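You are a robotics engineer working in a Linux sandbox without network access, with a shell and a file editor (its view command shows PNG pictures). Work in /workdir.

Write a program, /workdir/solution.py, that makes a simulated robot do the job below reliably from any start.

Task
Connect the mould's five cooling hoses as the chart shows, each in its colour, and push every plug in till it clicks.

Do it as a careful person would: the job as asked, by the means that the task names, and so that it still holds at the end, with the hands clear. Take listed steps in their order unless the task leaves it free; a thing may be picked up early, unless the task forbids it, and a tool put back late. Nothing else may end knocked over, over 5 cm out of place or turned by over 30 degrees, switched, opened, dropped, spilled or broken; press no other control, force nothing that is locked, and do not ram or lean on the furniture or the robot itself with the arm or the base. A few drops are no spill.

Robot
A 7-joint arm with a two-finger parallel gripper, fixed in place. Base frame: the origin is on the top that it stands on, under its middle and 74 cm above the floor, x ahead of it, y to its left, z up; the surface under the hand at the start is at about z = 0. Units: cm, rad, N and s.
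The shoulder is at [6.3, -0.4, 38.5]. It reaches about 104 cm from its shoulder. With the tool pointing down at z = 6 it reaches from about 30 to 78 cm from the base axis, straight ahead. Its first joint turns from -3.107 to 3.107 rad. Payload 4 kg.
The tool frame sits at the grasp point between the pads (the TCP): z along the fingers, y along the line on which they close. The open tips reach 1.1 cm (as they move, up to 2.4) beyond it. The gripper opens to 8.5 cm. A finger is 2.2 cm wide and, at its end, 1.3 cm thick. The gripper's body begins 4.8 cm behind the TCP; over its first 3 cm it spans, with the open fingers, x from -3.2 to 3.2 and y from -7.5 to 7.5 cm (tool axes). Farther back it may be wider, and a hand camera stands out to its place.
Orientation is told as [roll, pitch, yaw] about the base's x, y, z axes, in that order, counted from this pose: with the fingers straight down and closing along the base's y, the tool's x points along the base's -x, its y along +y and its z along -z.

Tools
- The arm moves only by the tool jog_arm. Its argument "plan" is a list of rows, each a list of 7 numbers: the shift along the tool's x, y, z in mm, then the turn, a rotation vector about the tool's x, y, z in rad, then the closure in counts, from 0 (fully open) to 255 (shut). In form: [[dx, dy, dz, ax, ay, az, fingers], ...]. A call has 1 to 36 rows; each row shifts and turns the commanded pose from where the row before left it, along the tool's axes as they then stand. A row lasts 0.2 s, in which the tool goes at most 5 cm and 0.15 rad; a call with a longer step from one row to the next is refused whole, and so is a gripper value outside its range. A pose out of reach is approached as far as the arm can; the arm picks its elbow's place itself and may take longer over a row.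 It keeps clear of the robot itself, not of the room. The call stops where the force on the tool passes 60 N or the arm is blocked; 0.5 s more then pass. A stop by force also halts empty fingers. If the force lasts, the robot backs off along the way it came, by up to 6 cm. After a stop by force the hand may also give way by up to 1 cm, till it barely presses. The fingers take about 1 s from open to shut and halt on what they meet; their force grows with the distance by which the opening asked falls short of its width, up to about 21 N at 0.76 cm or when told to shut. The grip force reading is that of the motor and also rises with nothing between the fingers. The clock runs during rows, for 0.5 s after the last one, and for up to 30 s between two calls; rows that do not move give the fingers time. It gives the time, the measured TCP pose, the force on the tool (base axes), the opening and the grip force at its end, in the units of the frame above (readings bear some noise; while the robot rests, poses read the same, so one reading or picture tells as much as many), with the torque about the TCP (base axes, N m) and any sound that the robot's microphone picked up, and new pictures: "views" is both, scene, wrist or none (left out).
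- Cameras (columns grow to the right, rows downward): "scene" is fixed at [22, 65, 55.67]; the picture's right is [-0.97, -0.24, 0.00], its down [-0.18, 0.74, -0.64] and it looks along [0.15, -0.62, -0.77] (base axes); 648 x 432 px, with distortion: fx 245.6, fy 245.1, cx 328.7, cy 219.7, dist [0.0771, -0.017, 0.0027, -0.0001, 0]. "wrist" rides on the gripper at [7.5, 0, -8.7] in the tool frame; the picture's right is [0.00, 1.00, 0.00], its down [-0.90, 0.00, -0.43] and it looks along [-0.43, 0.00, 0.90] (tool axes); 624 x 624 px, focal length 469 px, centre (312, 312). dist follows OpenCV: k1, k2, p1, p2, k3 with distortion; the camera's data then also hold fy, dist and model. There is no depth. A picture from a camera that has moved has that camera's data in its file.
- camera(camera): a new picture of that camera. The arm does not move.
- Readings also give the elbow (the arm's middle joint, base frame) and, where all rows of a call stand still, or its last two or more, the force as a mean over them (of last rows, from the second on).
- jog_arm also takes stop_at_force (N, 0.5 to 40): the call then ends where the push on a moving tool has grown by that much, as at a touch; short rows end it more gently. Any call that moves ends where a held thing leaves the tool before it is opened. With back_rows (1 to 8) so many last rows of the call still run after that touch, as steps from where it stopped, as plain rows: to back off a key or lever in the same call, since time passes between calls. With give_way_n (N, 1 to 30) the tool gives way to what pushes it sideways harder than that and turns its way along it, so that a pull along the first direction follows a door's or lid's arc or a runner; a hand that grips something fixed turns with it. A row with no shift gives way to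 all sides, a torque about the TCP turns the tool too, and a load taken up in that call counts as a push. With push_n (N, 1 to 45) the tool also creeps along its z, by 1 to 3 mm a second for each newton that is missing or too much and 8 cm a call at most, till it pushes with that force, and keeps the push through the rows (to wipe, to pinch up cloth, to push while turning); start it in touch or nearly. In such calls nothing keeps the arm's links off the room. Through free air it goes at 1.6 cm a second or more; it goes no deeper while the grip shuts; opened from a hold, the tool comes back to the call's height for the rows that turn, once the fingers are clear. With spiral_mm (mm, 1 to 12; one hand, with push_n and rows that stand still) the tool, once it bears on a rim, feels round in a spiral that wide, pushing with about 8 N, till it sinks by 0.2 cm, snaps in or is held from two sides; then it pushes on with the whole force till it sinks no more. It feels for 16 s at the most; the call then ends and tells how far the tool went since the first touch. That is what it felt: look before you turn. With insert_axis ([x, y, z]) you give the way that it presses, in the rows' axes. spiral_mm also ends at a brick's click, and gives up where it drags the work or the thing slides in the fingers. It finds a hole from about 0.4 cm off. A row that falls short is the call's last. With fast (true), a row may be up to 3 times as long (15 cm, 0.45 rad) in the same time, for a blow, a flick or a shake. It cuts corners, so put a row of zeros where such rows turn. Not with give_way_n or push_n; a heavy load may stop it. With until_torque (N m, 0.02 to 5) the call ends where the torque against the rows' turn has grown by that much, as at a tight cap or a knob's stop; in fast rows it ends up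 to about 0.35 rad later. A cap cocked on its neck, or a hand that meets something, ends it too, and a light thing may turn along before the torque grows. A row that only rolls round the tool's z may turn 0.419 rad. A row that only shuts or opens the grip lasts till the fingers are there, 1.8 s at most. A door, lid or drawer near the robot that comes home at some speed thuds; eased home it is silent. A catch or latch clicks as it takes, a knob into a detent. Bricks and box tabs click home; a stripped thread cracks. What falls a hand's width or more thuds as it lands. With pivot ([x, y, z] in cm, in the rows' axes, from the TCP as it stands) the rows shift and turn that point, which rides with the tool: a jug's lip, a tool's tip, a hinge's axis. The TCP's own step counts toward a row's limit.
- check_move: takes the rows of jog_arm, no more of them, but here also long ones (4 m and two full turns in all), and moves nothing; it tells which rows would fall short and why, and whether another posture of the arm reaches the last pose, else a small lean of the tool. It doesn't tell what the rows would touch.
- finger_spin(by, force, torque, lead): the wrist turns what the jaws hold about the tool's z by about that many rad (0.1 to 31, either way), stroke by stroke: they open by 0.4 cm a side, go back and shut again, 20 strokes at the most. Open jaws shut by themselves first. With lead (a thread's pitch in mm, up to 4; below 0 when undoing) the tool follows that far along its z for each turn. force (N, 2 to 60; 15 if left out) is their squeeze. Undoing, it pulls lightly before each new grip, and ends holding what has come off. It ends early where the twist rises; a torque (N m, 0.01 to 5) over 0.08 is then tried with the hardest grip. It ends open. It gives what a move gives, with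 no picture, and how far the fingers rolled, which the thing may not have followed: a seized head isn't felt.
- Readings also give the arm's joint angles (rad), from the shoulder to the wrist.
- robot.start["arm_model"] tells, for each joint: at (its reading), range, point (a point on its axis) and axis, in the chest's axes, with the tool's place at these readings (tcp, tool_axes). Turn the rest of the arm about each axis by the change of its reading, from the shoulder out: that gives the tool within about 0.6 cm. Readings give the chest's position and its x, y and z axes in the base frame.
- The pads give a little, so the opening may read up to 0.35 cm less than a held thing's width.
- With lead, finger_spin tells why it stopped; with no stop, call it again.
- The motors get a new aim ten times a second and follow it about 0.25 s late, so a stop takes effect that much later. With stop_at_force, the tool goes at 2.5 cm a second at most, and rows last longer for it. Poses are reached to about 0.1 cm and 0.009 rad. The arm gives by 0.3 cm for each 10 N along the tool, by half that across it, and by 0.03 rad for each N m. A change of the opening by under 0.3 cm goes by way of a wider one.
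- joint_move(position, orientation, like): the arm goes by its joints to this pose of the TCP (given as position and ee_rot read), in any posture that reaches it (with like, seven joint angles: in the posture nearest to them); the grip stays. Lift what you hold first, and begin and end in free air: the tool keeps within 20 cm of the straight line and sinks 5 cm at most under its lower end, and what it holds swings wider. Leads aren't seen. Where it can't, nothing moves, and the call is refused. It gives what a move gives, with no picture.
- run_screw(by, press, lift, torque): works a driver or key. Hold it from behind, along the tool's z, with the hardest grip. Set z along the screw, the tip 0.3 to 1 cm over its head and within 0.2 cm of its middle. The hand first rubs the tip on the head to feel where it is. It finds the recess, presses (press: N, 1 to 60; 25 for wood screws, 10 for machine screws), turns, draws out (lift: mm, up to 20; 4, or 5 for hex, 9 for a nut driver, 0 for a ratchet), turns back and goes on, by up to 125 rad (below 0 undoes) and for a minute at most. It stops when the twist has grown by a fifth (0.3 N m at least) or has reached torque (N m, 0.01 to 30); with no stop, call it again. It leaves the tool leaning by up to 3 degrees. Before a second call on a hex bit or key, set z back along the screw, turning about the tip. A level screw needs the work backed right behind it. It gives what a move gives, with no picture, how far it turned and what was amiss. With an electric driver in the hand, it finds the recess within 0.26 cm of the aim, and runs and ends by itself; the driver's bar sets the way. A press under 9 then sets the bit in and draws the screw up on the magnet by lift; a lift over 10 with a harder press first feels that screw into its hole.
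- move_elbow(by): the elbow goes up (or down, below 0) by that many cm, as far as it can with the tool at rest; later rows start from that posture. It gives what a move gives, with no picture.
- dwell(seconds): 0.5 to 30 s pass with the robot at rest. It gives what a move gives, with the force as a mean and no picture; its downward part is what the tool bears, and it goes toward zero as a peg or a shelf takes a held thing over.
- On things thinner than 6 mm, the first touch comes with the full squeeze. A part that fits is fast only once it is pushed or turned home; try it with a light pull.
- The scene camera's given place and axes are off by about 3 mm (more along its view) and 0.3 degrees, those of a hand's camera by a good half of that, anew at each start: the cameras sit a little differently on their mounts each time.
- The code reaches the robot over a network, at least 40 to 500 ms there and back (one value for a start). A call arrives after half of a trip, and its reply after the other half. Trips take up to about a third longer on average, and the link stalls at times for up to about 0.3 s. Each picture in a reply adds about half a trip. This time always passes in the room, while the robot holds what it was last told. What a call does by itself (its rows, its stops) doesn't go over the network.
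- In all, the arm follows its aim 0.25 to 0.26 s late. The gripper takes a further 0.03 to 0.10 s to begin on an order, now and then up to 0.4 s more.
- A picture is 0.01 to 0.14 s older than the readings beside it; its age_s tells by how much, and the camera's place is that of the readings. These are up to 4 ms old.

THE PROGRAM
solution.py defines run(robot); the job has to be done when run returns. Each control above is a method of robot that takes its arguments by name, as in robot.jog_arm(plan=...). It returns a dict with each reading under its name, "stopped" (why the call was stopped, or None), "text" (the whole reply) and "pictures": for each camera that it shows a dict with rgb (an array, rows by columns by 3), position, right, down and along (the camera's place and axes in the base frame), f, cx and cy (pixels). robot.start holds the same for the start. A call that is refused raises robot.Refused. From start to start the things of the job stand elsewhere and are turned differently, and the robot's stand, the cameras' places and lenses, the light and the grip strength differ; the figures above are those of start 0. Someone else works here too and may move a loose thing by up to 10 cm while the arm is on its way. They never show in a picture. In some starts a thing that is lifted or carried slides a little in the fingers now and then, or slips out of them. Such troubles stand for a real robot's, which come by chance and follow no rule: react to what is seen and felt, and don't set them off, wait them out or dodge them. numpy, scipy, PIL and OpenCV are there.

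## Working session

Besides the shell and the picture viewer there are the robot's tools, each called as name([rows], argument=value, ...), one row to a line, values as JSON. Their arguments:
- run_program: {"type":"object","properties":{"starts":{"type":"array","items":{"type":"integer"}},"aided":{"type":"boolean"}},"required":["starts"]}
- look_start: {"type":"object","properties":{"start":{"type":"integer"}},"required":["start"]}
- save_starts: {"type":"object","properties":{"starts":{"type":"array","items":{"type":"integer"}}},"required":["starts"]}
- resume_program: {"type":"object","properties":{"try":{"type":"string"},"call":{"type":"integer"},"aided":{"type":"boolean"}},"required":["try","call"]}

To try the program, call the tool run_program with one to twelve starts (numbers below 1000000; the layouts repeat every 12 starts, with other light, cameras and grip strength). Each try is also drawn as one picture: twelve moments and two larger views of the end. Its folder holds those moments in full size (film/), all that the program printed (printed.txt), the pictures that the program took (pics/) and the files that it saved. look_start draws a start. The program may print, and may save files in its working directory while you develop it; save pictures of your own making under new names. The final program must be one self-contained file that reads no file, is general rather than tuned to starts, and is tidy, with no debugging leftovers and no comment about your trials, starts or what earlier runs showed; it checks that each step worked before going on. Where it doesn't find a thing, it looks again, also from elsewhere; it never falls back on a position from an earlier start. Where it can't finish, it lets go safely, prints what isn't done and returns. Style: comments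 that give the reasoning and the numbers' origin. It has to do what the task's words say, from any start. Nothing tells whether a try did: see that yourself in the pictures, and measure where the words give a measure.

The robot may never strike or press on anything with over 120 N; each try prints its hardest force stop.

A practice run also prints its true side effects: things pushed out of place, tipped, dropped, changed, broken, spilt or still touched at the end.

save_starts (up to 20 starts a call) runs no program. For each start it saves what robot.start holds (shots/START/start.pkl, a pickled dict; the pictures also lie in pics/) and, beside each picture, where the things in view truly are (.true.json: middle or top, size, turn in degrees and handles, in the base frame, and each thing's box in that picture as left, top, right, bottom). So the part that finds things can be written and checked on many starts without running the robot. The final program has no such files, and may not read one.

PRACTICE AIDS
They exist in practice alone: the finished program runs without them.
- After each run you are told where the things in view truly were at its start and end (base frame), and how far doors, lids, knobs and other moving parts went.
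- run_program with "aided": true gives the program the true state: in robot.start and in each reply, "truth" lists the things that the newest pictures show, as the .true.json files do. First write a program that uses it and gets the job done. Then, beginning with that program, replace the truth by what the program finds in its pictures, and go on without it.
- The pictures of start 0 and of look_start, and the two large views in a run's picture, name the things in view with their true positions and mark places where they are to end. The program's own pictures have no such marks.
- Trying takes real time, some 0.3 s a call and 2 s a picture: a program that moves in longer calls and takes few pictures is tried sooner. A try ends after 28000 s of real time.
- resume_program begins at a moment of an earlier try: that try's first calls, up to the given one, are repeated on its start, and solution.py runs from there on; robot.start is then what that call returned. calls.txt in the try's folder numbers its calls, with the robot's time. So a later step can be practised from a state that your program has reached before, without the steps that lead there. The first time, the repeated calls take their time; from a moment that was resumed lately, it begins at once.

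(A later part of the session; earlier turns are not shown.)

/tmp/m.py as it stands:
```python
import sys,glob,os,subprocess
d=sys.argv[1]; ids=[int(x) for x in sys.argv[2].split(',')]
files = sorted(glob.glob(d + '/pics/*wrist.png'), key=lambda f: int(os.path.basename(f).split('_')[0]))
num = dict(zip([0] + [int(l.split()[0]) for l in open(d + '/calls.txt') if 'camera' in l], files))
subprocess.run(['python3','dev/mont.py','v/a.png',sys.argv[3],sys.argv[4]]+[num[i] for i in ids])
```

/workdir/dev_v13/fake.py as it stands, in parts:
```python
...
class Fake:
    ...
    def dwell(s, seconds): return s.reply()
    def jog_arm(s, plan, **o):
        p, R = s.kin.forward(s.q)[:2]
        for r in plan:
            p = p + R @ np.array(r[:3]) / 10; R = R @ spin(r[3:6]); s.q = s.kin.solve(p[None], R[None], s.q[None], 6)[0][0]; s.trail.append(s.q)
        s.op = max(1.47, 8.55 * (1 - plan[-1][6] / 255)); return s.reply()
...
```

View /workdir/runs/057_start205/film/08_315s.png

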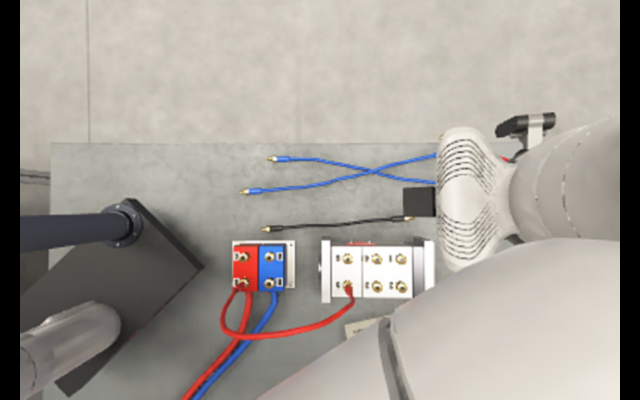

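```bash
cd /workdir; cat dev/p2_arm.py
```

```text
# ---------------------------------------------------------------- the arm

class Kinematics:
    """The arm's model from robot.start. All methods work on stacks of postures."""

    def __init__(self, start):
        model = start["arm_model"]
        chest, origin = np.array(start["chest axes"]).T, np.array(start["chest position"])
        self.at = np.array(model["at"])
        self.low, self.high = np.array(model["range"]).T
        self.points = np.array(model["point"]) @ chest.T + origin
        self.axes = unit(np.array(model["axis"]) @ chest.T)
        self.cross = np.array([np.cross(np.eye(3), a) for a in self.axes])
        self.tcp = chest @ model["tcp"] + origin
        self.tool = Rotation.from_matrix(chest @ np.array(model["tool_axes"]).T).as_matrix()
        self.refused = []  # postures that the robot wouldn't go to

    def forward(self, q):
        """The TCP, the tool's axes, and each joint's point and axis."""
        R, shift = np.broadcast_to(np.eye(3), q.shape[:-1] + (3, 3)), 0.0
        points, axes = [], []
        for i, K in enumerate(self.cross):
            points.append(R @ self.points[i] + shift)
            axes.append(R @ self.axes[i])
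            angle = (q[..., i] - self.at[i])[..., None, None]
            R = R @ (np.eye(3) + np.sin(angle) * K + (1 - np.cos(angle)) * (K @ K))
            shift = points[i] - R @ self.points[i]
        return R @ self.tcp + shift, R @ self.tool, np.stack(points, -2), np.stack(axes, -2)

    def solve(self, p, R, q, rounds, swivel=1.0):
        """Damped Newton steps from q to the poses; swivel = 0 holds the third joint."""
        weight = np.array([1, 1, swivel, 1, 1, 1, 1])[:, None]
        for k in range(rounds + 1):
            p1, R1, points, axes = self.forward(q)
            # 30 cm, the hand's length, count as much as one radian. A pose is reached at
            # 0.004 of that, which is the 0.1 cm to which the arm itself gets there.
            miss = np.concatenate([(p - p1) / 30, turn_between(R1, R)], -1)
            if k == rounds:
                return q, norm(miss) < 0.004
            J = weight * np.concatenate([np.cross(axes, p1[:, None] - points) / 30, axes], -1)
            damping = (0.0003 + 0.03 * np.minimum(norm(miss), 1))[:, None, None] * np.eye(6)
            step = (J @ np.linalg.solve(np.swapaxes(J, 1, 2) @ J + damping, miss[..., None]))[..., 0]
            q = q + step * np.minimum(1, 0.7 / (norm(step) + 1e-9))[:, None]
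            q[:, 3] = np.clip(q[:, 3], 0.1, 2.8)  # the elbow stays bent the same way

    def room_to_limits(self, q):
        return np.minimum(q - self.low, self.high - q).min(-1)

    def strain(self, q):
        """A price for postures near a joint's limit or with the elbow swung out."""
        return 6 * np.maximum(0, 0.35 - self.room_to_limits(q)) + 0.5 * np.abs(q[..., 2])

    def slide(self, q, p, R):
        """The postures at three steps of the straight ways from q to the poses, and which
        of these ways stay in reach."""
        q = np.broadcast_to(q, (len(p), 7))
        p0, R0 = self.forward(q)[:2]
        turn, steps, good = turn_between(R0, R), [], True
        for t in (1 / 3, 2 / 3, 1.0):
            q, reached = self.solve(p0 + t * (p - p0), spin(t * turn) @ R0, q, 6)
            good = good & reached & (self.room_to_limits(q) > 0.08) & (q[:, 3] > 0.2)
            steps.append(q)
        return np.stack(steps, 1), good

    def postures(self, p, R):
        """Elbow-up postures for a stack of poses, and the pose that each one is for."""
        swivels = np.array([0.0, -0.6, 0.6])
        owner = np.repeat(np.arange(len(p)), len(swivels))
        p, R, swivel = p[owner], R[owner], np.tile(swivels, len(p))
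        wrist = p - 31 * R[:, :, 2] - self.points[1]  # the wrist is 31 cm behind the TCP
        q = np.tile([0.0, 0.7, 0.0, 1.4, 0.0, 1.0, 0.0], (len(p), 1))  # hand down at mid reach
        q[:, 0], q[:, 2] = bearing(wrist) + 0.5 * swivel, swivel
        q[:, 6] = -bearing(np.einsum("nij,ni->nj", self.forward(q)[1], R[:, :, 0]))
        q, reached = self.solve(p, R, q, 22, swivel=0.0)
        flipped = q * [1, 1, 1, 1, 1, -1, 1] + [0, 0, 0, 0, math.pi, 0, math.pi]
        q, owner, reached = wrap(np.r_[q, flipped]), np.r_[owner, owner], np.r_[reached, reached]
        good = reached & (self.room_to_limits(q) > 0.05) & (q[:, 3] > 0.25)
        return q[good], owner[good]


def tip_reach(opening):
    """How far the fingertips stand beyond the TCP. They swing on links, from 1.1 cm when
    open to 2.4 cm when shut."""
    return math.sqrt(5.75 ** 2 - (opening / 2 - 0.57) ** 2) - 3.32


def finger_balls(opening):
    """Balls (x, y, z, radius in tool axes) that fill the two fingers, 2.2 cm wide and 1.3 cm
    thick, and their links, which span 15 cm when open."""
    y, z = opening / 2, tip_reach(opening)
    one = [(x, y + 0.6, z - back, 0.6) for x in (-0.55, 0.55) for back in (0.55, 1.5, 2.5)]
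    one += [(0, y + 1.2, z - 3.6, 1.35), (0, y + 2.0, z - 5.0, 1.35), (0, y + 0.8, z - 5.2, 1.9),
            (0, y / 2 + 4.1, z / 2 - 6.1, 1.2), (0, 5.7, -7.1, 1.2), (0, y / 2 + 1.0, -5.5, 2.1)]
    one = np.array(one)
    return np.r_[one, one * [1, -1, 1, 1]]


# The rest of the hand: palm, body, plug box, camera and its arm, wrist module, wrist.
HAND_BALLS = np.array([
    (0, -1.8, -8.5, 3.0), (0, 1.8, -8.5, 3.0), (0, 0, -11.5, 4.0), (-4.4, 0, -9.6, 2.1),
    (-4.4, 0, -12, 2.1), (8.1, 0, -9.9, 2.1), (5.3, 0, -11.3, 1.3), (5.3, -3, -14.7, 2.2),
    (5.3, 0, -14.7, 2.2), (5.3, 3, -14.7, 2.2), (0, 0, -15.5, 4.3), (0, 0, -20, 4.5),
    (0, 0, -25, 5.0), (0, 0, -31, 6.0)])


class Room:
    """What the arm must keep off: upright rounded boxes, the bench, and the hoses."""

    def __init__(self, boxes=(), hoses=()):
        self.boxes = list(boxes)
        self.hoses = (cKDTree(hoses[:, :3]), hoses[:, 3]) if len(hoses) else None

    def add(self, centre, half, yaw=0.0, radius=0.0):
        self.boxes.append((np.float32(centre), np.float32(half), np.float32(spin(UP * yaw)), radius))

    def distance(self, points):
        """From points to the nearest box, the bench left aside."""
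        flat = np.ascontiguousarray(points.reshape(-1, 3).T, np.float32)
        nearest = np.full(flat.shape[1], np.inf, np.float32)
        for centre, half, axes, radius in self.boxes:
            out = np.abs(axes.T @ (flat - centre[:, None])) - half[:, None]
            outside = np.sqrt(np.square(np.maximum(out, 0)).sum(0))
            nearest = np.minimum(nearest, outside + np.minimum(out.max(0), 0) - radius)
        return nearest.reshape(points.shape[:-1])

    def clearance(self, centres, radii):
        """The gap from each ball to the nearest hard thing."""
        return np.minimum(self.distance(centres), centres[..., 2]) - radii

    def hose_gap(self, centres, radii):
        """The gap from each ball to the nearest hose or loose plug; 3 cm is far enough."""
        if self.hoses is None:
            return np.full(centres.shape[:-1], 3.0)
        tree, thickness = self.hoses
        far, index = tree.query(centres, distance_upper_bound=10.0)
        return np.minimum(far - np.r_[thickness, 0][index] - radii, 3.0)


def robot_room():
    """The parts of the robot that stand still, as the cameras show them."""
    room = Room()
    room.add((0, 4, 5), (12.5, 18, 5.5))  # its plate
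    room.add((6, 0, 24), (0, 0, 15), radius=5.5)  # the arm's foot and shoulder
    room.add((-5, 17.5, 70), (0, 0, 60), radius=4.0)  # the pole on the plate
    room.add((-5, 17.5, 100), (0, 0, 35), radius=9.5)  # high up, the robot keeps this far from it
    return room


def place(balls, p, R):
    """The centres of balls that ride on the tool, at a stack of poses."""
    return p[..., None, :] + balls[:, :3] @ np.swapaxes(R, -1, -2)


Pose = namedtuple("Pose", "p R q")  # the TCP, the tool's axes and the joint angles
Route = namedtuple("Route", "price path index")  # index tells to which of the goals it leads
# The point that a held hose leads to, how far from there it lets the hand go, and how much
# it is drawn that way rather than hanging down.
Tether = namedtuple("Tether", "point reach draw")
WAYS_OUT = np.r_[[UP], [heading(turn) * math.cos(rise) + UP * math.sin(rise)
                        for rise in (0.15, 0.7, 1.15) for turn in np.radians(np.arange(0, 360, 30))]]


class Planner:
    """Finds clear ways through a room for the hand at an opening, and for a plug in it.

    front is the direction in which there is room for detours."""

    def __init__(self, kin, room, front, opening, held=None, tether=None):
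        self.kin, self.room, self.held, self.tether = kin, room, held, tether
        self.hand = self.balls = np.r_[finger_balls(opening), HAND_BALLS]
        if held:
            self.balls = np.r_[self.hand, np.c_[held.at(np.array([0.5, 2.5, 4.7])), [0.8] * 3]]
        # A path may bow out by so much along the bench, to the front and upwards.
        self.bows = np.array([(0, 0, 0), (0, 0, 8), (0, 0, 18), (0, 0, 30), (0, 12, 4), (12, 8, 10),
                              (-12, 8, 10)]) @ np.array([np.cross(front, UP), front, UP])

    def gaps(self, q):
        """For postures, the least gap to hard things and the least gap to hoses."""
        p, R, joints, _ = self.kin.forward(q)
        shoulder, elbow, wrist = (joints[..., i, None, :] for i in (1, 3, 5))
        upper = shoulder + (elbow - shoulder) * np.array([[0.5], [0.75], [1.0]])
        fore = elbow + (wrist - elbow) * np.array([[0.25], [0.5], [0.75]])
        centres = np.concatenate([place(self.balls, p, R), upper, fore], -2)
        radii = np.r_[self.balls[:, 3], 5.5, 5.5, 7.0, 6.0, 6.0, 6.0]  # the links, with 1 cm to spare
        soft = self.room.hose_gap(centres[..., :len(self.hand), :], self.hand[:, 3])
        return self.room.clearance(centres, radii).min(-1), soft.min(-1)

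    def way_out(self, q, length, liked):
        """The clearest straight shift near the liked direction and the posture at its end, or None."""
        p, R = self.kin.forward(q)[:2]
        steps, good = self.kin.slide(q, p + length * WAYS_OUT, R)
        hard, soft = self.gaps(steps)
        good &= hard.min(1) > min(0.5, self.gaps(q)[0] - 0.2)
        # To pass near a hose matters little, but a hand that runs into one tugs at its plugs.
        room = np.minimum(hard, 2) + 0.4 * np.minimum(soft, 1.5) + 1.5 * np.minimum(soft, 0)
        merit = room.sum(1) + 4 * WAYS_OUT @ unit(liked)
        best = np.where(good, merit, -np.inf).argmax()
        return (length * WAYS_OUT[best], steps[best, -1]) if good[best] else None

    def bands(self, starts, goals, bows, knots=13):
        """Smooth joint paths on which the TCP bows out of the straight line by a vector."""
        t, starts = np.linspace(0, 1, knots)[:, None], np.broadcast_to(starts, goals.shape)
        q = starts[:, None] + (goals - starts)[:, None] * t
        p0, p1 = self.kin.forward(starts)[0][:, None], self.kin.forward(goals)[0][:, None]
        way = p0 + (p1 - p0) * (t * t * (3 - 2 * t)) + bows[:, None] * np.sin(math.pi * t) ** 0.8
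        for k in range(10):
            if k < 7:
                q[:, 1:-1] = (q[:, :-2] + 2 * q[:, 1:-1] + q[:, 2:]) / 4
            p, _, points, axes = self.kin.forward(q[:, 1:-1])
            J = np.cross(axes, p[..., None, :] - points)
            miss = (way[:, 1:-1] - p)[..., None]
            step = (J @ np.linalg.solve(np.swapaxes(J, -1, -2) @ J + 30 * np.eye(3), miss))[..., 0]
            q[:, 1:-1] = np.clip(q[:, 1:-1] + step, self.kin.low + 0.08, self.kin.high - 0.08)
        between = (q[:, :-1] + q[:, 1:]) / 2
        return np.insert(q, np.arange(1, knots), between, axis=1)

    def path_prices(self, paths):
        """Joint travel plus a price for brushing hoses; infinite near anything hard."""
        hard, soft = self.gaps(paths)
        # 2.5 cm to spare is wanted and half of it needed, but the ends may lie closer to something.
        slope = 0.4 * np.arange(paths.shape[1])
        short = np.minimum(2.5, np.minimum(hard[:, :1] + slope, hard[:, -1:] + slope[::-1])) - hard
        clear = (short < 1.25) & (hard > np.minimum(0.4, hard[:, :1] - 0.1))
        for posture in self.kin.refused:
            clear[:, 2:] &= norm(paths[:, 2:] - posture) > 0.3
        price = 0.6 * norm(np.diff(paths, axis=1)).sum(1) + 0.5 * np.maximum(0, short).sum(1)
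        price += 0.35 * np.maximum(0, 1.5 - soft[:, 1:-1]).sum(1)
        if self.tether:
            p, R = self.kin.forward(paths)[:2]
            away = self.tether.point - p
            price += 0.4 * np.maximum(0, norm(away) - self.tether.reach).sum(1)
            if self.held:
                price += 0.02 * np.maximum(0, p[..., 2] - 24).sum(1)  # that would lift the tail
                # The hose's bearing round the plug: at half a turn it would wind round the hand.
                pull = np.einsum("...ij,...i->...j", R, self.tether.draw * unit(away * [1, 1, 0]) - 0.7 * UP)
                wound = np.unwrap(np.arctan2(pull[..., 1], pull @ across(UP, self.held.axis)), axis=1)
                price += 0.3 * np.maximum(0, np.abs(wound) - 2.3).sum(1)
        return np.where(clear.all(1), price, np.inf)

    def direct(self, start, goals):
        """Paths to the goals with each of the bows, and the goal that each one is for."""
        index = np.repeat(np.arange(len(goals)), len(self.bows))
        return self.bands(start, goals[index], np.resize(self.bows, (len(index), 3))), index

    def roundabout(self, start, goals):
        """Paths by way of postures with the wrist 75 cm up and 55 cm out, where it can turn freely."""
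        index = np.repeat(np.arange(len(goals)), 5)
        raised = np.tile([0, 0.65, 0, 0.8], (len(index), 1))
        raised[:, 0] = np.clip(goals[index, 0] + np.resize([-1, -0.5, 0, 0.5, 1], len(index)), -3, 3)
        starts = np.tile(start, (len(index), 1))
        corners = [starts, np.c_[raised, starts[:, 4:]], np.c_[raised, goals[index, 4:]], goals[index]]
        legs = [np.linspace(a, b, 15, axis=1)[:, 1:] for a, b in zip(corners, corners[1:])]
        return np.concatenate([starts[:, None], *legs], 1), index

    def plan(self, start, goals, prices):
        """The cheapest clear Route to one of the goal postures, or None."""
        least, best = 0.6 * norm(goals - start) + prices, None
        order = np.argsort(least)[:24]
        for kind in (self.direct,) if self.tether else (self.direct, self.roundabout):
            for first in range(0, len(order), 4):
                some = order[first:first + 4]
                if best and best.price < least[some[0]] + (2 if kind == self.direct else 6):
                    break
                paths, index = kind(start, goals[some])
                total = self.path_prices(paths) + prices[some[index]]
                if total.min() < (best.price if best else np.inf):
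                    best = Route(total.min(), paths[total.argmin()], some[index[total.argmin()]])
        return best

    def route(self, start, p, R, prices=0.0, near=None):
        """The Route to the handiest of a stack of poses, or None; near is a posture to keep close to."""
        if near is None:
            goals, owner = self.kin.postures(p, R)
        else:
            steps, good = self.kin.slide(near, p, R)
            goals, owner = steps[good, -1], np.flatnonzero(good)
        if not len(goals):
            return None
        hard, soft = self.gaps(goals)
        price = (prices + np.zeros(len(p)))[owner] + self.kin.strain(goals) + np.maximum(0, 2 - soft)
        clear = (hard > 1.5) & (soft > 1.5) if near is None else hard > 0.5
        route = self.plan(start, goals[clear], price[clear])
        return route and route._replace(index=owner[clear][route.index])


class Arm:
    """Moves the robot and keeps its latest readings."""

    def __init__(self, robot):
        self.robot = robot
        self.kin = Kinematics(robot.start)
        self.closure = 0
        self.read(robot.start)

    def read(self, reply):
        self.p = np.array(reply["position"], float)
        self.R = Rotation.from_euler("xyz", reply["ee_rot"]).as_matrix() @ FINGERS_DOWN
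        self.q = np.array(reply["joint angles"], float)
        self.opening = reply["opening"]
        self.heard = str(reply.get("heard", ""))
        self.stopped = reply["stopped"]
        log_reply(self, reply)

    # Short straight moves, by jog_arm.

    def rows_to(self, p, R, step):
        """Equal rows to a pose. Of a call's 36 rows, some are left for standing still, and a turn
        of 0.1 rad keeps within the 0.15 that a row may have."""
        turn = self.R.T @ turn_between(self.R, R)
        count = min(30, max(1, math.ceil(max(norm(p - self.p) / step, norm(turn) / 0.1))))
        return [[*(10 * (self.R @ spin(turn * i / count)).T @ (p - self.p) / count),
                 *(turn / count), self.closure] for i in range(count)]

    def jog(self, rows, **options):
        self.read(self.robot.jog_arm(plan=[[float(v) for v in row] for row in rows], **options))

    def still(self, count):
        return [[0, 0, 0, 0, 0, 0, self.closure]] * count

    def line(self, p, R=None, step=2.0, rest=0, **options):
        """Straight to a pose, step cm a row, then stand still for some rows."""
        self.jog(self.rows_to(p, self.R if R is None else R, step) + self.still(rest), **options)

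    def nudge(self, shift, **options):
        """Make up for what a move fell short by."""
        self.line(self.p + shift, rest=1, **options)

    def draw(self, p, R=None):
        """Move a held hose by feel. It weighs under 1 N, so 10 N mean that it is caught; and
        13 N would begin to draw out its seated plug."""
        self.line(p, R, step=1.0, stop_at_force=10)
        if self.stopped:
            raise (Caught("the hose is caught") if "force" in self.stopped else self.halt())

    def halt(self):
        """The exception for a call that was stopped."""
        return Stuck(f"the arm stopped: {self.stopped.split(';')[0]}")

    def fingers(self, opening):
        """Open or shut to a width; the 255 counts span 8.55 cm."""
        self.closure = int(round(np.clip(255 * (1 - opening / 8.55), 0, 255)))
        self.jog(self.still(1))

    # Long moves, planned in joint space and run by joint_move.

    def go(self, q):
        p, R = self.kin.forward(q)[:2]
        angles = Rotation.from_matrix(R @ FINGERS_DOWN).as_euler("xyz")
        self.read(self.robot.joint_move(position=p.tolist(), orientation=angles.tolist(), like=q.tolist()))

    def follow(self, path, by_feel=False):
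        """Run a path in as few joint moves as keep within 1.5 cm of it.

        by_feel draws the hand along in short legs; the joint moves then only set the elbow."""
        marks = np.array([(0, 0, 2), (8, 0, -10), (0, 0, -31)], float)  # fingertips, camera, wrist
        p, R = self.kin.forward(path)[:2]
        planned = place(marks, p, R)
        here = 0
        longest = reach = 3 if by_feel else len(path)
        while here < len(path) - 1:
            for there in range(min(len(path) - 1, here + reach), here, -1):
                straight = np.linspace(path[here], path[there], 2 * (there - here) + 1)
                swept = place(marks, *self.kin.forward(straight)[:2])
                if norm(swept[:, None] - planned[here:there + 1]).max(-1).min(0).max() < 1.5:
                    break
            if by_feel:
                self.draw(p[there], R[there])
            try:
                self.go(path[there])
            except self.robot.Refused:
                log('joint_move refused', here, there, path[there])
                if there == here + 1:
                    self.kin.refused.append(path[there])
                    raise NoWay("the arm refused a move") from None
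                reach = (there - here) // 2
                continue
            if self.stopped:
                trouble = self.halt()
                with contextlib.suppress(self.robot.Refused):
                    self.go(path[here])  # back the way it came, off whatever it met
                raise trouble
            here, reach = there, longest

    def travel(self, find, by_feel=False):
        """Follow the Route that find gives for the present posture; another, if one is refused."""
        for _ in range(4):
            route = find(self.q)
            if route is None:
                break
            try:
                self.follow(route.path, by_feel)
                return route
            except NoWay:
                continue
        raise NoWay("there is no clear way for the arm")
```

```bash
cd /workdir; python3 /tmp/m.py runs/057_start206 62,100,143,189,229,268,310,349,388,391,430,433 4 400; cat dev/p6_station.py
```

```text
# ---------------------------------------------------------------- the station

class Station:
    """The mould and the manifold, found and measured, and the hoses round them as last seen."""

    # Camera places and what they aim at, in the mould's frame: two from the front and two from
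    # above. The hoses run along u, so it is this difference that tells their height.
    VIEWS = (((-26, 33, 44), (-20, 8, 6)), ((-27, 3, 55), (-22, 11, 4)),
             ((5, 3, 55), (2, 11, 4)), ((5, 33, 44), (0, 8, 6)))
    MORE_VIEWS = (((22, 16, 48), (14, 6, 4)), ((-10, -10, 54), (-8, -4, 6)), ((-36, 20, 56), (-34, 8, 4)))
    # The bores show dark, and so can be measured, from 15 to 35 degrees off their axis.
    SOCKET_VIEWS = (((0, 17, 38), (-3, 0, 10)), ((-14, 3, 41), (-12, 0, 9)), ((-21, 16, 36), (-22, 0, 8)),
                    ((12, 8, 40), (0, 0, 10)), ((-32, 10, 38), (-22, 0, 8)))
    # Where to look for the mould: a turn from the hand's first bearing, and a distance within reach.
    LOOKOUTS = ((0, 45), (-0.5, 55), (0.5, 55), (0, 70), (-1, 50), (1, 50), (-1.4, 45), (1.4, 45), (0, 30))

    def __init__(self, arm):
        self.arm = arm
        self.mount = Mount(arm, arm.robot.start["pictures"]["wrist"])
        self.fixed = robot_room()
        self.blocks = Room()  # the big things among those, which hide what lies behind them
        self.origin, self.axes, self.yaw = np.zeros(3), np.eye(3), 0.0
        self.sockets, self.hoses = {}, []
        self.home = set()  # the sockets whose plugs have clicked in
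        self.edge = 0.0  # the bench is known to reach this far to the front

    def world(self, uvz):
        return self.origin + np.asarray(uvz, float) @ self.axes.T

    def local(self, points):
        return (points - self.origin) @ self.axes

    def room(self, without=None, near=None):
        """The room with the hoses in it, but for one of them or its part near a point."""
        bodies = [np.zeros((0, 4))]
        for hose in self.hoses:
            body = hose.body()
            if hose is not without:
                bodies.append(body)
            elif near is not None:
                bodies.append(body[norm(body[:, :3] - near) > 8])
        room = Room(self.fixed.boxes, np.concatenate(bodies))
        for middle in (self.sockets[name] + 2 * UP for name in self.home):
            if near is None or norm(middle - near) > 1:  # a seated plug is in the way unless it is the one
                room.add(middle, (0, 0, 1.3), radius=HEX_RADIUS)
        return room

    def planner(self, opening, without=None, held=None, tether=None):
        return Planner(self.arm.kin, self.room(without), self.axes[:, 1], opening, held, tether)

    def picture(self, fingers_hide=True):
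        picture = self.arm.robot.camera(camera="wrist")["pictures"]["wrist"]
        view = View(picture, self.mount, self.arm.opening if fingers_hide else None)
        view.hide_behind(self.blocks.boxes)
        return view

    def look(self, eye, target, rolls=None):
        """A picture from near eye, as a list; it is empty if the arm can't get there."""
        outward = unit(eye * [1, 1, 0])
        side = np.cross(UP, outward)
        # The place may be out of reach or too near the robot, so others round it will do, at a price.
        shifts = np.array([0 * UP, 7 * outward, -7 * outward, -14 * outward, 8 * unit(eye - target),
                           11 * side, -11 * side])
        rolls = np.arange(8) * math.pi / 4 if rolls is None else rolls
        shift, roll = np.repeat(shifts, len(rolls), 0), np.tile(rolls, len(shifts))
        p, R = self.mount.poses(eye + shift, target, heading(self.yaw + roll))
        planner = self.planner(WIDE)
        try:
            self.arm.travel(lambda start: planner.route(start, p, R, 0.03 * norm(shift) ** 2))
        except NoWay:
            log('no way to look from', self.local(eye))
            return []
        # Wide open, the fingers leave most of the picture free. Only up here can they catch no hose.
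        if self.arm.opening < WIDE - 0.5:
            self.arm.fingers(WIDE)
        return [self.picture()]

    def sweep(self, places):
        """Pictures from places in the mould's frame, beginning at the nearer end."""
        nearest = min(places, places[::-1], key=lambda order: norm(self.world(order[0][0]) - self.arm.p))
        return [view for eye, target in nearest for view in self.look(self.world(eye), self.world(target))]

    def lookouts(self):
        """The first picture, then others all round. The eye stays high above where the hand began."""
        yield View(self.arm.robot.start["pictures"]["wrist"], self.mount, WIDE)
        first = bearing(np.array(self.arm.robot.start["position"]))
        for turn, radius in self.LOOKOUTS:
            # The wall's place isn't known yet, so the arm mustn't go round behind its foot.
            self.fixed, self.blocks = robot_room(), Room()
            self.fixed.add(-60 * heading(first), (30, 150, 150), first)
            with contextlib.suppress(Stuck):
                yield from self.look(45 * heading(first + turn / 3) + 66 * UP, radius * heading(first + turn))

    def find(self):
        """Look round till the pattern of the sockets shows and can be measured; give the pictures."""
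        for view in self.lookouts():
            pose, score = sight_station(view)
            log('sighting %.2f' % score, np.array(pose))
            if score > 0.61:  # the mould's six sockets alone would fit either way round
                with contextlib.suppress(Stuck):
                    return self.measure(pose)
        raise Stuck("the mould wasn't found")

    def measure(self, mould):
        """From a rough pose of the mould, measure the sockets and the camera's mount; give the pictures."""
        manifold = (*(mould[:2] + MANIFOLD_U * heading(mould[2])[:2]), mould[2])
        self.furnish(mould, manifold)
        views = self.sweep(self.VIEWS)
        if not views:
            raise NoWay("the arm can't get to where it sees the sockets")
        mould, manifold = sight_block(views, MOULD, mould), sight_block(views, MANIFOLD, manifold)
        for count, (eye, target) in enumerate(self.SOCKET_VIEWS, 1):
            # Different rolls tell the camera's mounting error from the blocks' places.
            views += self.look(self.world(eye), self.world(target), 2.1 * count + np.array([0, 0.7, -0.7]))
            if count >= 3:
                error, *poses, sockets, fitting = calibrate(views, mould, manifold)
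                # Six sightings give four times the readings that a block's pose has unknowns.
                if all(sum(name in block for name in fitting) >= 6 for block in (MOULD, MANIFOLD)):
                    self.mount.error, self.sockets = error, sockets
                    self.furnish(*poses)
                    return views
        raise Stuck("the sockets couldn't be measured")

    def furnish(self, mould, manifold):
        """Put the blocks into the room. Their sizes are measured with the hand camera."""
        self.origin, self.yaw, self.axes = np.r_[mould[:2], 0], mould[2], spin(UP * mould[2])
        room = self.fixed = robot_room()
        room.add(self.world((0.7, 0, 4.15)), (11.7, 5.6, 4.15), self.yaw)
        room.add(np.r_[manifold[:2], 2.9], (5.6, 5.0, 2.9), manifold[2])
        self.blocks = Room(room.boxes[:1] + room.boxes[-2:])
        for u in (-9.9, 11.3):
            room.add(self.world((u, 0, 4.2)), (1.1, 6.6, 4.2), self.yaw)  # the end plates
        room.add(self.world((-11.5, 0, 4.2)), (0.6, 3, 3), self.yaw)  # the locating ring
        room.add(self.world((-2.5, 5.9, 5.5)), (3.5, 0.4, 1.2), self.yaw)  # the latch
        room.add(np.r_[manifold[:2], 0.4], (7.5, 5.6, 0.4), manifold[2])  # the manifold's foot
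        for at in {**block_sockets(MOULD, mould), **block_sockets(MANIFOLD, manifold)}.values():
            room.add(at - 2 * UP, (0.4, 0.4, 1.4), self.yaw, radius=0.6)
        # The chart, 42 cm wide and 27 high, stands loose somewhere behind the mould.
        room.add(self.world((15, -25, 14)), (30, 18, 15), self.yaw)
        room.add(self.world((0, -60, 50)), (150, 17, 60), self.yaw)  # the wall

    def undone(self):
        """The chart's lines that still lack a plug."""
        return [line for line in CHART if not self.home.issuperset(line[1:])]

    def due(self):
        """The hoses that may come next, each with its empty sockets: one that is begun comes first."""
        begun = [line for line in CHART if len(self.home.intersection(line)) == 1]
        stages = ([line for line in stage if self.home.isdisjoint(line)] for stage in STAGES)
        return [(hose, [name for name in names if name not in self.home])
                for colour, *names in begun or next(filter(None, stages), []) for hose in self.hoses
                if hose.colour == colour and hose.seated < 2
                and self.home.intersection(names) == {hose.plugs[0].socket} - {None}]

    def survey(self, views=None, widely=False):
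        """Trace all hoses: from more places if one is missing, from nearer if the next isn't plain."""
        views, before = views or self.sweep(self.VIEWS), self.hoses
        if not widely and len(views) > 2:
            self.read(views, before)
        if widely or len(views) <= 2 or len(self.hoses) < len(CHART):
            views += self.sweep(self.MORE_VIEWS)
            if len(views) < 2:
                raise NoWay("the arm can't get to where it sees the hoses")
            self.read(views, before)
        # From either side, a plug shows against the bench rather than against the dark mould.
        for ways in (((-1, 0.5, 1.2), (1, 0.5, 1.2)), ((0, 1, 1), (0, -0.2, 1))):
            hoses = [hose for hose, _ in self.due()]
            if not hoses or any(hose.plain for hose in hoses):
                break
            hose = min(hoses, key=lambda hose: hose.price)
            spot = hose.line[min(len(hose.line) - 1, round(hose.shown * len(hose.line)) + 3)]
            for way in unit(ways) @ self.axes.T:
                views += self.look(spot + 34 * way, spot)
            self.read(views, before)

    def read(self, views, before):
        """Find the hoses in pictures, and check that no socket has lost its plug."""
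        for name in sorted(self.home):
            if sum(find_bore(view, self.sockets[name], 0.3) is not None for view in views) >= 2:
                print(f"Socket {name} is empty again.")
                self.home.remove(name)
        for view in views:
            view.hide_behind(self.blocks.boxes)
            trail_maps(view)
        # The coloured lines that feed the manifold come from the wall, where no loose hose can lie.
        self.hoses = [hose for hose in find_hoses(views, self.blocks, self.sockets, self.home, before)
                      if hose.seated or self.local(hose.line)[:, 1].min() > -22]
        self.edge = max([self.edge] + [v for hose in self.hoses if hose.plain
                                       for _, v, z in self.local(hose.line) if abs(z) < 1])
        self.pile(views)
        log_hoses(self, views)

    def pile(self, views):
        """Note which hose lies under which."""
        loose = [hose for hose in self.hoses if not hose.seated and hose.price < SURE + 0.1]
        for hose in self.hoses:
            hose.under = [(other, point) for other in loose if other is not hose
                          for point in lying_on(views, hose, other)]

    def beneath(self, hose):
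        """The hoses on which a loose one lies, each with the point where it does."""
        return [(other, point) for other in self.hoses for upper, point in other.under if upper is hose]

    def astray(self, hose):
        """Whether a hose's free part lies over or behind the blocks, whose fronts are at v = 5 to 6."""
        return self.local(hose.spine()[-6 * hose.seated:])[:, 1].min() < 3

    def tidy(self, hose):
        """Whether a hose is plainly seen, stretched out, in front of the blocks and across no other."""
        return hose.plain and not (hose.curled or self.astray(hose) or hose.under or self.beneath(hose))
```

View /workdir/v/a.png

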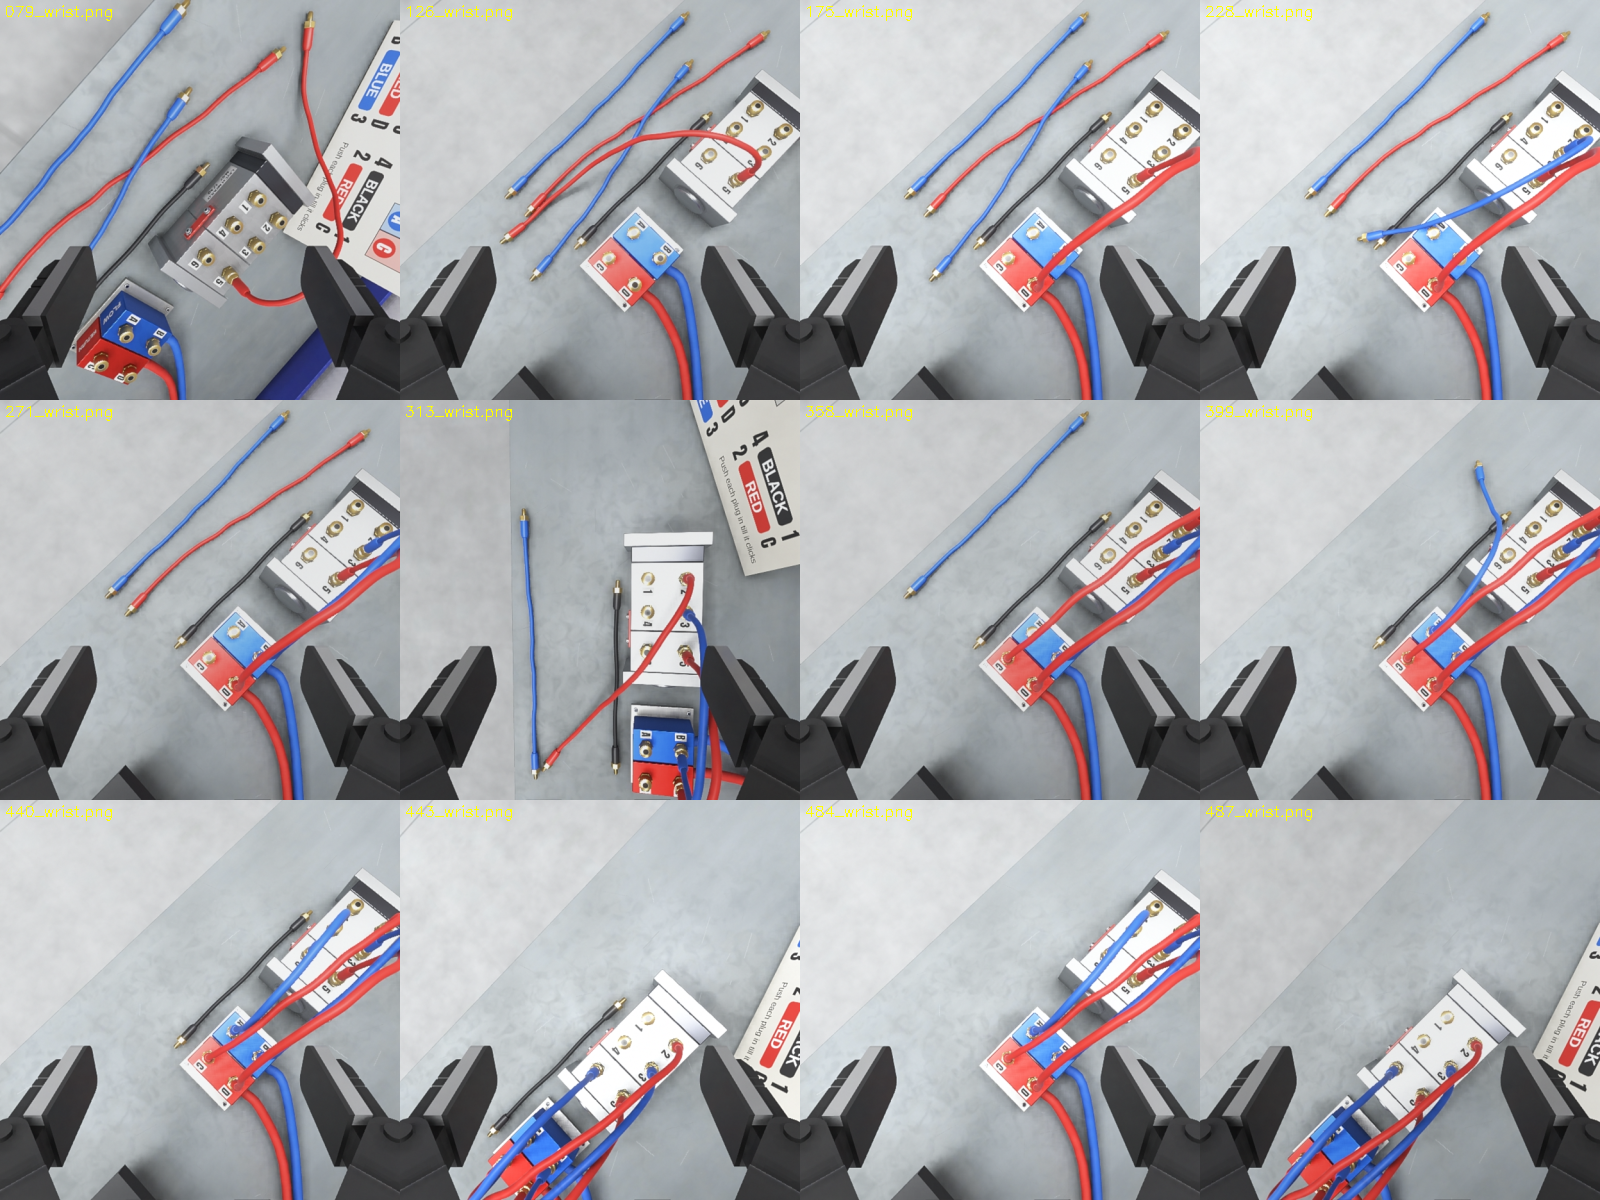

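```bash
cd /workdir; sed -n 394,428p runs/057_start206/calls.txt | tr '\n' ';'; echo; export OMP_NUM_THREADS=1;  (cd dev; python3 rp.py 57 206 385,388,391,394 D5B3C2A6 2>&1 | tail -12); cat dev/p5_hold.py; cat dev/p1_geom.py | sed -n 1,70p
```

```text
394 863.0 s camera;395 867.9 s jog_arm;396 871.7 s joint_move;397 876.8 s joint_move;398 878.2 s joint_move;399 880.5 s jog_arm;400 883.0 s jog_arm;401 884.0 s jog_arm;402 885.2 s jog_arm;403 887.8 s jog_arm;404 889.9 s jog_arm;405 890.7 s joint_move;406 892.4 s jog_arm;407 893.2 s joint_move;408 894.6 s jog_arm;409 895.4 s joint_move;410 896.7 s jog_arm;411 897.5 s joint_move;412 898.8 s jog_arm;413 899.6 s joint_move;414 901.0 s jog_arm;415 901.8 s joint_move;416 903.5 s jog_arm;417 904.2 s joint_move;418 906.4 s jog_arm;419 907.2 s joint_move;420 909.8 s jog_arm;421 911.0 s jog_arm;422 912.4 s jog_arm;423 921.8 s jog_arm;424 928.0 s joint_move;425 929.6 s joint_move;426 931.1 s jog_arm;427 931.2 s camera;428 934.0 s joint_move;
    blue 0.14 [-31  24   1] 0.88 [16 26  1] 0.88 top 1
    blue 0.20 [-38  10   1] 0.85 [ 8 18  1] 0.87 top 1 under red@-19
    black 0.22 [-28   8   1] 0.68 [3 8 1] 0.79 top 1
survey 2 4 views t 0 cpu 13
    red 0.36 5 D top 30
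    red 0.28 2 C top 28
    blue 0.33 3 B top 28
    blue 0.24 A 6 top 29
    black 0.21 [3 8 1] 0.79 [-28   8   1] 0.70 top 1
edge 25.809317171609365
  shift black price 0.4 0.4 up 0.0 = 0.5 turn 0 rise 5 [-13.57   8.23   2.72] -> [-11.73  16.99   3.01]
Shift black [-13.57   8.23   2.72]

# ---------------------------------------------------------------- ways to hold

# The pads are 2.2 cm wide and end 2.35 cm beyond the TCP when nearly shut. On a leaning
# hand this corner of them is the one that reaches down round a plug.
PAD_CORNER = np.array([-1.1, 0.0, 2.35])
READY = 2.3  # the opening on the way in: 0.4 cm to spare on each side of a sleeve
PLUG_GRIP, HOSE_GRIP = 2 * SLEEVE_RADIUS, 2 * HOSE_RADIUS
LEANS = np.radians([45, 35, 55, 25, 12, 0])  # of the fingers towards the tip, from square on
ROLLS = np.radians(np.r_[0:360:15, -6, 6])  # round the plug, from straight above


def holds(room, points, axes, leans, rolls, deepest):
    """Tool poses that put the pads on a round thing at one of the points, clear of what it lies on.

    Gives the poses, and for each its point's index, its lean and how far the pads reach
    past the thing's axis."""
    index, lean, roll = (grid.ravel() for grid in np.meshgrid(np.arange(len(points)), leans, rolls))
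    axis, cos, sin = axes[index], np.cos(lean)[:, None], np.sin(lean)[:, None]
    below = across(-UP + [1e-3, 0, 0], axis)
    inward = below * np.cos(roll)[:, None] + np.cross(axis, below) * np.sin(roll)[:, None]
    x, z = axis * cos - inward * sin, axis * sin + inward * cos
    R = np.stack([x, np.cross(z, x), z], -1)
    # The pads' other corner may lead by 1.5 cm at most, or it would land on the socket, and
    # where they touch the plug by 0.85 cm, or they would bear on its hex.
    touching = np.minimum(2.2 * cos, 0.75 * cos / np.maximum(sin, 1e-3))
    p = points[index] + axis * np.minimum(0, np.minimum(1.5 - 2.2 * cos, 0.85 - touching)) - R @ PAD_CORNER
    corners = np.array([(x, y * (READY / 2 + 1.3), PAD_CORNER[2]) for x in (-1.1, 1.1) for y in (-1, 1)])
    corners, steep = place(corners, p, R), np.maximum(-inward[:, 2], 1e-3)
    # The pads stop 0.13 cm short of what is below, since poses are reached to 0.1 cm.
    depth = np.minimum(deepest, (corners[..., 2].min(1) - 0.13) / steep)
    depth += np.minimum(0, room.distance(corners + (inward * depth[:, None])[:, None]).min(1) - 0.13) / steep
    fits = depth > 0.2
    return (p + inward * depth[:, None])[fits], R[fits], index[fits], lean[fits], depth[fits]


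def crowding(room, p, R, grace=0.0):
    """A price for what is near the hand as it comes in along its fingers; infinite if it can't.

    grace is taken off the gaps that are needed."""
    fingers = finger_balls(READY)
    between = np.array([(x, y, z, 0.5) for x in (-0.5, 0.5) for y in (-0.6, 0, 0.6) for z in (0.7, 1.8)])
    balls = np.r_[between, fingers, HAND_BALLS]
    pads = balls[:, 3] < 0.7
    centres = place(balls, p[:, None] - np.array([[0.0], [1.2], [3.0], [7.0]]) * R[:, None, :, 2], R[:, None])
    # The pads are placed to a millimetre or two, and are meant to come down to the bench.
    hard = np.minimum(room.distance(centres) + 0.45 * pads, centres[..., 2] + 0.9 * pads)
    hard = (hard - balls[:, 3]).min((1, 2))
    soft = room.hose_gap(centres, balls[:, 3]).min(1)
    # The hand may brush a hose aside, but the pads mustn't land on one or take it in.
    pinched, brushed = soft[:, pads].min(1), soft[:, ~pads].min(1)
    price = 2 * np.maximum(0, 1.2 - hard) + 4 * np.maximum(0, 0.4 - pinched) + np.maximum(0, 0.8 - brushed)
    return np.where((hard + grace > 0.3) & (pinched + grace > -0.15) & (brushed + grace > -2.0), price, np.inf)


def plug_holds(room, plug, leans=LEANS, rolls=ROLLS, grace=0.0):
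    """The clear holds on a plug's sleeve that let it be stood in a socket, the best first."""
    p, R, _, lean, depth = holds(room, plug.at(2.2)[None], plug.axis[None], leans, rolls, 0.7)
    # At 45 degrees the hand clears the bench when taking the plug and the block when seating it.
    price = crowding(room, p, R, grace) + 5 * np.maximum(0, 0.6 - depth) + 2 * np.abs(lean - LEANS[0])
    order = [i for i in np.argsort(price) if price[i] < np.inf and depth[i] + grace > 0.35]
    return p[order], R[order], price[order], lean[order]


def centred(held):
    """A plug in the tool's frame, brought into the plane between the pads as they do."""
    return Plug(held.colour, held.back * [1, 0, 1], held.axis * [1, 0, 1])


def stood_up(held, headings):
    """The tool's axes that point a held plug down, the fingers towards each of the headings."""
    inward = across(UP, held.axis)
    own = np.column_stack([held.axis, inward, np.cross(held.axis, inward)])
    flat = heading(headings)
    return np.stack([0 * flat - UP, flat, np.cross(-UP, flat)], -1) @ own.T
"""Connect the mould's five cooling hoses as the chart shows.

The hand camera finds the sockets, the plugs and the run of each hose, anew before
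every move. A plug is taken with the fingers leaning towards its tip, so that it can
be stood upright over its socket with the hose leaving freely behind it. It is pushed
in till it clicks and then tried with a light pull. A hose whose plugs can't be taken
as they lie is first laid down elsewhere, and a plug whose hose has been tugged since
it was seated is pushed home again.

Units are cm, rad and N. Holds and ways are compared by a "price": one unit is about
1.7 rad of joint travel, or 0.5 cm less room for the hand than is wanted. The weights
in a price only rank what is possible; what would collide has an infinite price.
"""
import contextlib
import itertools
import math
from collections import Counter, namedtuple

import cv2
import numpy as np
from scipy.optimize import least_squares
from scipy.spatial import cKDTree
from scipy.spatial.transform import Rotation

# ---------------------------------------------------------------- the job

# The lines printed on the chart, in working order. The hand works from the bench's front, so
# the hoses of the back row go in first, then the one that crosses the rows, then the front row.
STAGES = ((("blue", "B", "3"), ("red", "D", "5")),
          (("red", "C", "2"),),
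          (("blue", "A", "6"), ("black", "4", "1")))
CHART = [line for stage in STAGES for line in stage]
COLOURS = ("red", "blue", "black")

# Sizes of the parts, measured with the hand camera.
HOSE_LENGTH = {"red": 50.0, "blue": 42.0, "black": 26.0}  # between the plugs
HOSE_RADIUS = 0.4
# With one plug seated, the hose arches over and the other plug comes to rest about this far
# from it, dipping by this angle. It follows from the hose's length and stiffness.
TAIL = {"red": (40.0, 0.0), "blue": (31.0, 0.4), "black": (15.0, 1.5)}
ARCH_TOP = 28.0  # about the height to which a connected hose rises
PLUG_LENGTH, SLEEVE_END, HEX_END = 5.4, 3.1, 4.0  # counted from the hose's end
SLEEVE_RADIUS, HEX_RADIUS, NIPPLE_RADIUS = 0.75, 0.85, 0.4
BORE_RADIUS, SOCKET_RADIUS = 0.42, 1.0
# Socket mouths in their block's frame: u along the bench away from the manifold,
# v across it to the front, z over the bench.
MOULD = {"5": (-5.5, -2.8, 10.3), "3": (0.5, -2.8, 10.3), "2": (5.5, -2.8, 10.3),
         "6": (-5.5, 2.8, 10.3), "4": (0.5, 2.8, 10.3), "1": (5.5, 2.8, 10.3)}
MANIFOLD = {"D": (-2.8, -2.8, 7.8), "B": (2.8, -2.8, 7.8),
            "C": (-2.8, 2.8, 7.8), "A": (2.8, 2.8, 7.8)}

UP = np.array([0.0, 0.0, 1.0])
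FINGERS_DOWN = np.diag([-1.0, 1.0, -1.0])  # the tool's axes at roll = pitch = yaw = 0
WIDE = 8.5  # the gripper's full opening


class Stuck(Exception):
    """A step can't be done from here; the message says which."""


class NoWay(Stuck):
    """The arm can't get to a place; it hasn't run into anything."""


class Caught(Stuck):
    """A held hose doesn't come along."""


def unit(v):
    v = np.asarray(v, float)
```

View /workdir/runs/057_start206/film/10_928s.png

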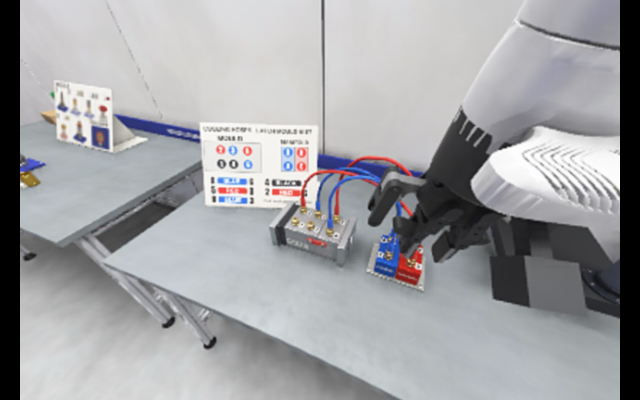

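```bash
cd /workdir; cat > solution.py <<'E'
import numpy as np
from scipy.spatial.transform import Rotation
def run(robot):
    def show(tag, r):
        print(tag, r["position"], r["ee_rot"], r["opening"], r["wrist_force"], r["stopped"], r.get("heard"))
        robot.camera(camera="scene"); robot.camera(camera="wrist")
    show("start", robot.start)
    r = robot.jog_arm(plan=[[0, 0, 0, 0, 0, 0, 171]]); show("open", r)
    r = robot.jog_arm(plan=[[0, 0, -17.5, 0, 0, 0, 171]] * 4); show("back", r)
    r = robot.dwell(seconds=2); show("wait", r)
    R = Rotation.from_euler("xyz", r["ee_rot"]).as_matrix() @ np.diag([-1.0, 1, -1])
    r = robot.jog_arm(plan=[[*map(float, R.T @ [0, 0, 20.0]), 0, 0, 0, 171]] * 6); show("up", r)
E
```

```text
(no output)
```

resume_program(try="057_start205", call=141)

```text
start 205: the program ran to its end; ended at 347 s after 14 calls; force stops 0; side effects: hs red hose1 a on the floor; hs red hose1 b on the floor; picture: runs/058_start205/film.png
truly, at the start (base frame, cm): blue hose middle [23.8, 63.5, 0.5]; hose plug middle [42.3, 77.8, 0.8], turned -151.0 degrees; hose plug middle [5.2, 49.3, 0.8], turned -151.0 degrees; red hose middle [15.7, 47.2, 1.0]; hose plug middle [25.4, 72.5, 1.0], turned -101.0 degrees; hose plug middle [0.8, 24.4, 0.8], turned 46.0 degrees; blue hose middle [19.8, 58.1, 0.8]; hose plug middle [32.3, 78.0, 0.8], turned 38.0 degrees; hose plug middle [6.1, 39.2, 0.8], turned 47.0 degrees; black hose middle [26.1, 48.1, 0.5]; hose plug middle [36.1, 60.0, 0.8], turned 113.0 degrees; hose plug middle [15.9, 36.4, 0.8], turned 47.0 degrees; red hose middle [21.1, 48.5, 0.7]; hose plug middle [41.6, 66.7, 0.8], turned 47.0 degrees; hose plug middle [-0.9, 32.0, 0.8], turned 39.0 degrees
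truly, at the end (base frame, cm): blue hose middle [23.8, 63.5, 0.5]; hose plug middle [42.3, 77.9, 0.8], turned 114.0 degrees; hose plug middle [4.7, 49.9, 0.8], turned 37.0 degrees; hose plug middle [-3.8, 68.4, -73.2], turned -118.0 degrees; blue hose middle [19.0, 58.8, 0.8]; hose plug middle [32.3, 78.1, 0.8], turned -123.0 degrees; hose plug middle [4.5, 40.4, 0.8], turned 56.0 degrees; black hose middle [26.1, 48.1, 0.5]; hose plug middle [15.9, 36.4, 0.8], turned 47.0 degrees; hose plug middle [20.5, 25.0, 9.1], turned 150.0 degrees
start [12.2, 40.34, 2.9] [0.0, 0.436, 0.789] 0.64 [-0.2, 0.9, 1.1] None None
open [12.22, 40.34, 2.93] [0.0, 0.436, 0.789] 2.8 [-0.2, 0.2, 0.2] None None
back [14.47, 42.58, 9.26] [0.0, 0.434, 0.789] 2.8 [-0.6, -0.4, 0.4] None None
wait [14.47, 42.54, 9.22] [0.0, 0.436, 0.789] 2.8 [0.3, -0.2, 0.4] None None
up [14.31, 42.31, 21.23] [0.0, 0.435, 0.789] 2.8 [0.4, -0.2, 0.3] None None
```

resume_program(try="057_start206", call=420)

```text
start 206: the program ran to its end; ended at 906 s after 14 calls; force stops 0; side effects: none; picture: runs/059_start206/film.png
truly, at the start (base frame, cm): blue hose middle [52.5, 45.8, 0.5]; hose plug middle [76.0, 46.8, 0.8], turned 178.0 degrees; hose plug middle [29.0, 45.2, 0.8], turned -167.0 degrees; red hose middle [56.5, 37.5, 0.5]; hose plug middle [83.6, 32.7, 0.8], turned 67.0 degrees; hose plug middle [29.3, 40.2, 0.8], turned 21.0 degrees; blue hose middle [45.4, 34.9, 0.7]; hose plug middle [68.5, 38.9, 0.8], turned -175.0 degrees; hose plug middle [22.3, 31.1, 0.8], turned -14.0 degrees; black hose middle [47.2, 29.4, 0.5]; hose plug middle [62.7, 29.3, 0.8], turned 0.0 degrees; hose plug middle [31.7, 29.4, 0.8], turned 1.0 degrees; red hose middle [55.9, 32.5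, 0.7]; hose plug middle [83.3, 30.8, 0.8], turned 80.0 degrees; hose plug middle [28.7, 36.1, 0.8], turned 169.0 degrees
truly, at the end (base frame, cm): blue hose middle [49.9, 30.0, 11.9]; hose plug middle [52.7, 45.1, 1.1], turned -71.0 degrees; hose plug middle [37.8, 23.9, 9.2], turned 104.0 degrees; red hose middle [48.5, 21.6, 22.2]; hose plug middle [32.2, 23.8, 9.1], turned -31.0 degrees; blue hose middle [48.6, 18.4, 21.8]; hose plug middle [37.8, 18.3, 9.2], turned 32.0 degrees; black hose middle [45.5, 32.9, 0.7]; hose plug middle [60.8, 35.6, 0.8], turned 99.0 degrees; hose plug middle [30.6, 28.9, 0.8], turned -76.0 degrees; red hose middle [43.3, 18.9, 24.0]; hose plug middle [32.2, 18.2, 9.1], turned 31.0 degrees
start [42.31, 38.93, 2.92] [-0.004, 0.489, 0.518] 0.0 [-0.4, 0.7, 0.8] None None
open [42.3, 38.9, 2.9] [-0.002, 0.489, 0.518] 2.81 [-0.3, 0.0, -0.8] None None
back [45.08, 40.4, 9.1] [-0.002, 0.489, 0.52] 2.81 [-0.9, -0.3, -0.4] None None
wait [45.12, 40.38, 9.11] [-0.004, 0.489, 0.518] 2.81 [0.5, 0.3, 0.3] None None
up [45.24, 40.33, 21.2] [-0.002, 0.487, 0.518] 2.81 [-0.4, -0.3, -0.5] None None
```

```bash
cd /workdir; cp solution.py /tmp/probe.py; cp final_v7.py solution.py; ls runs | tail -3
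```

```text
057_start215
058_start205
059_start206
```

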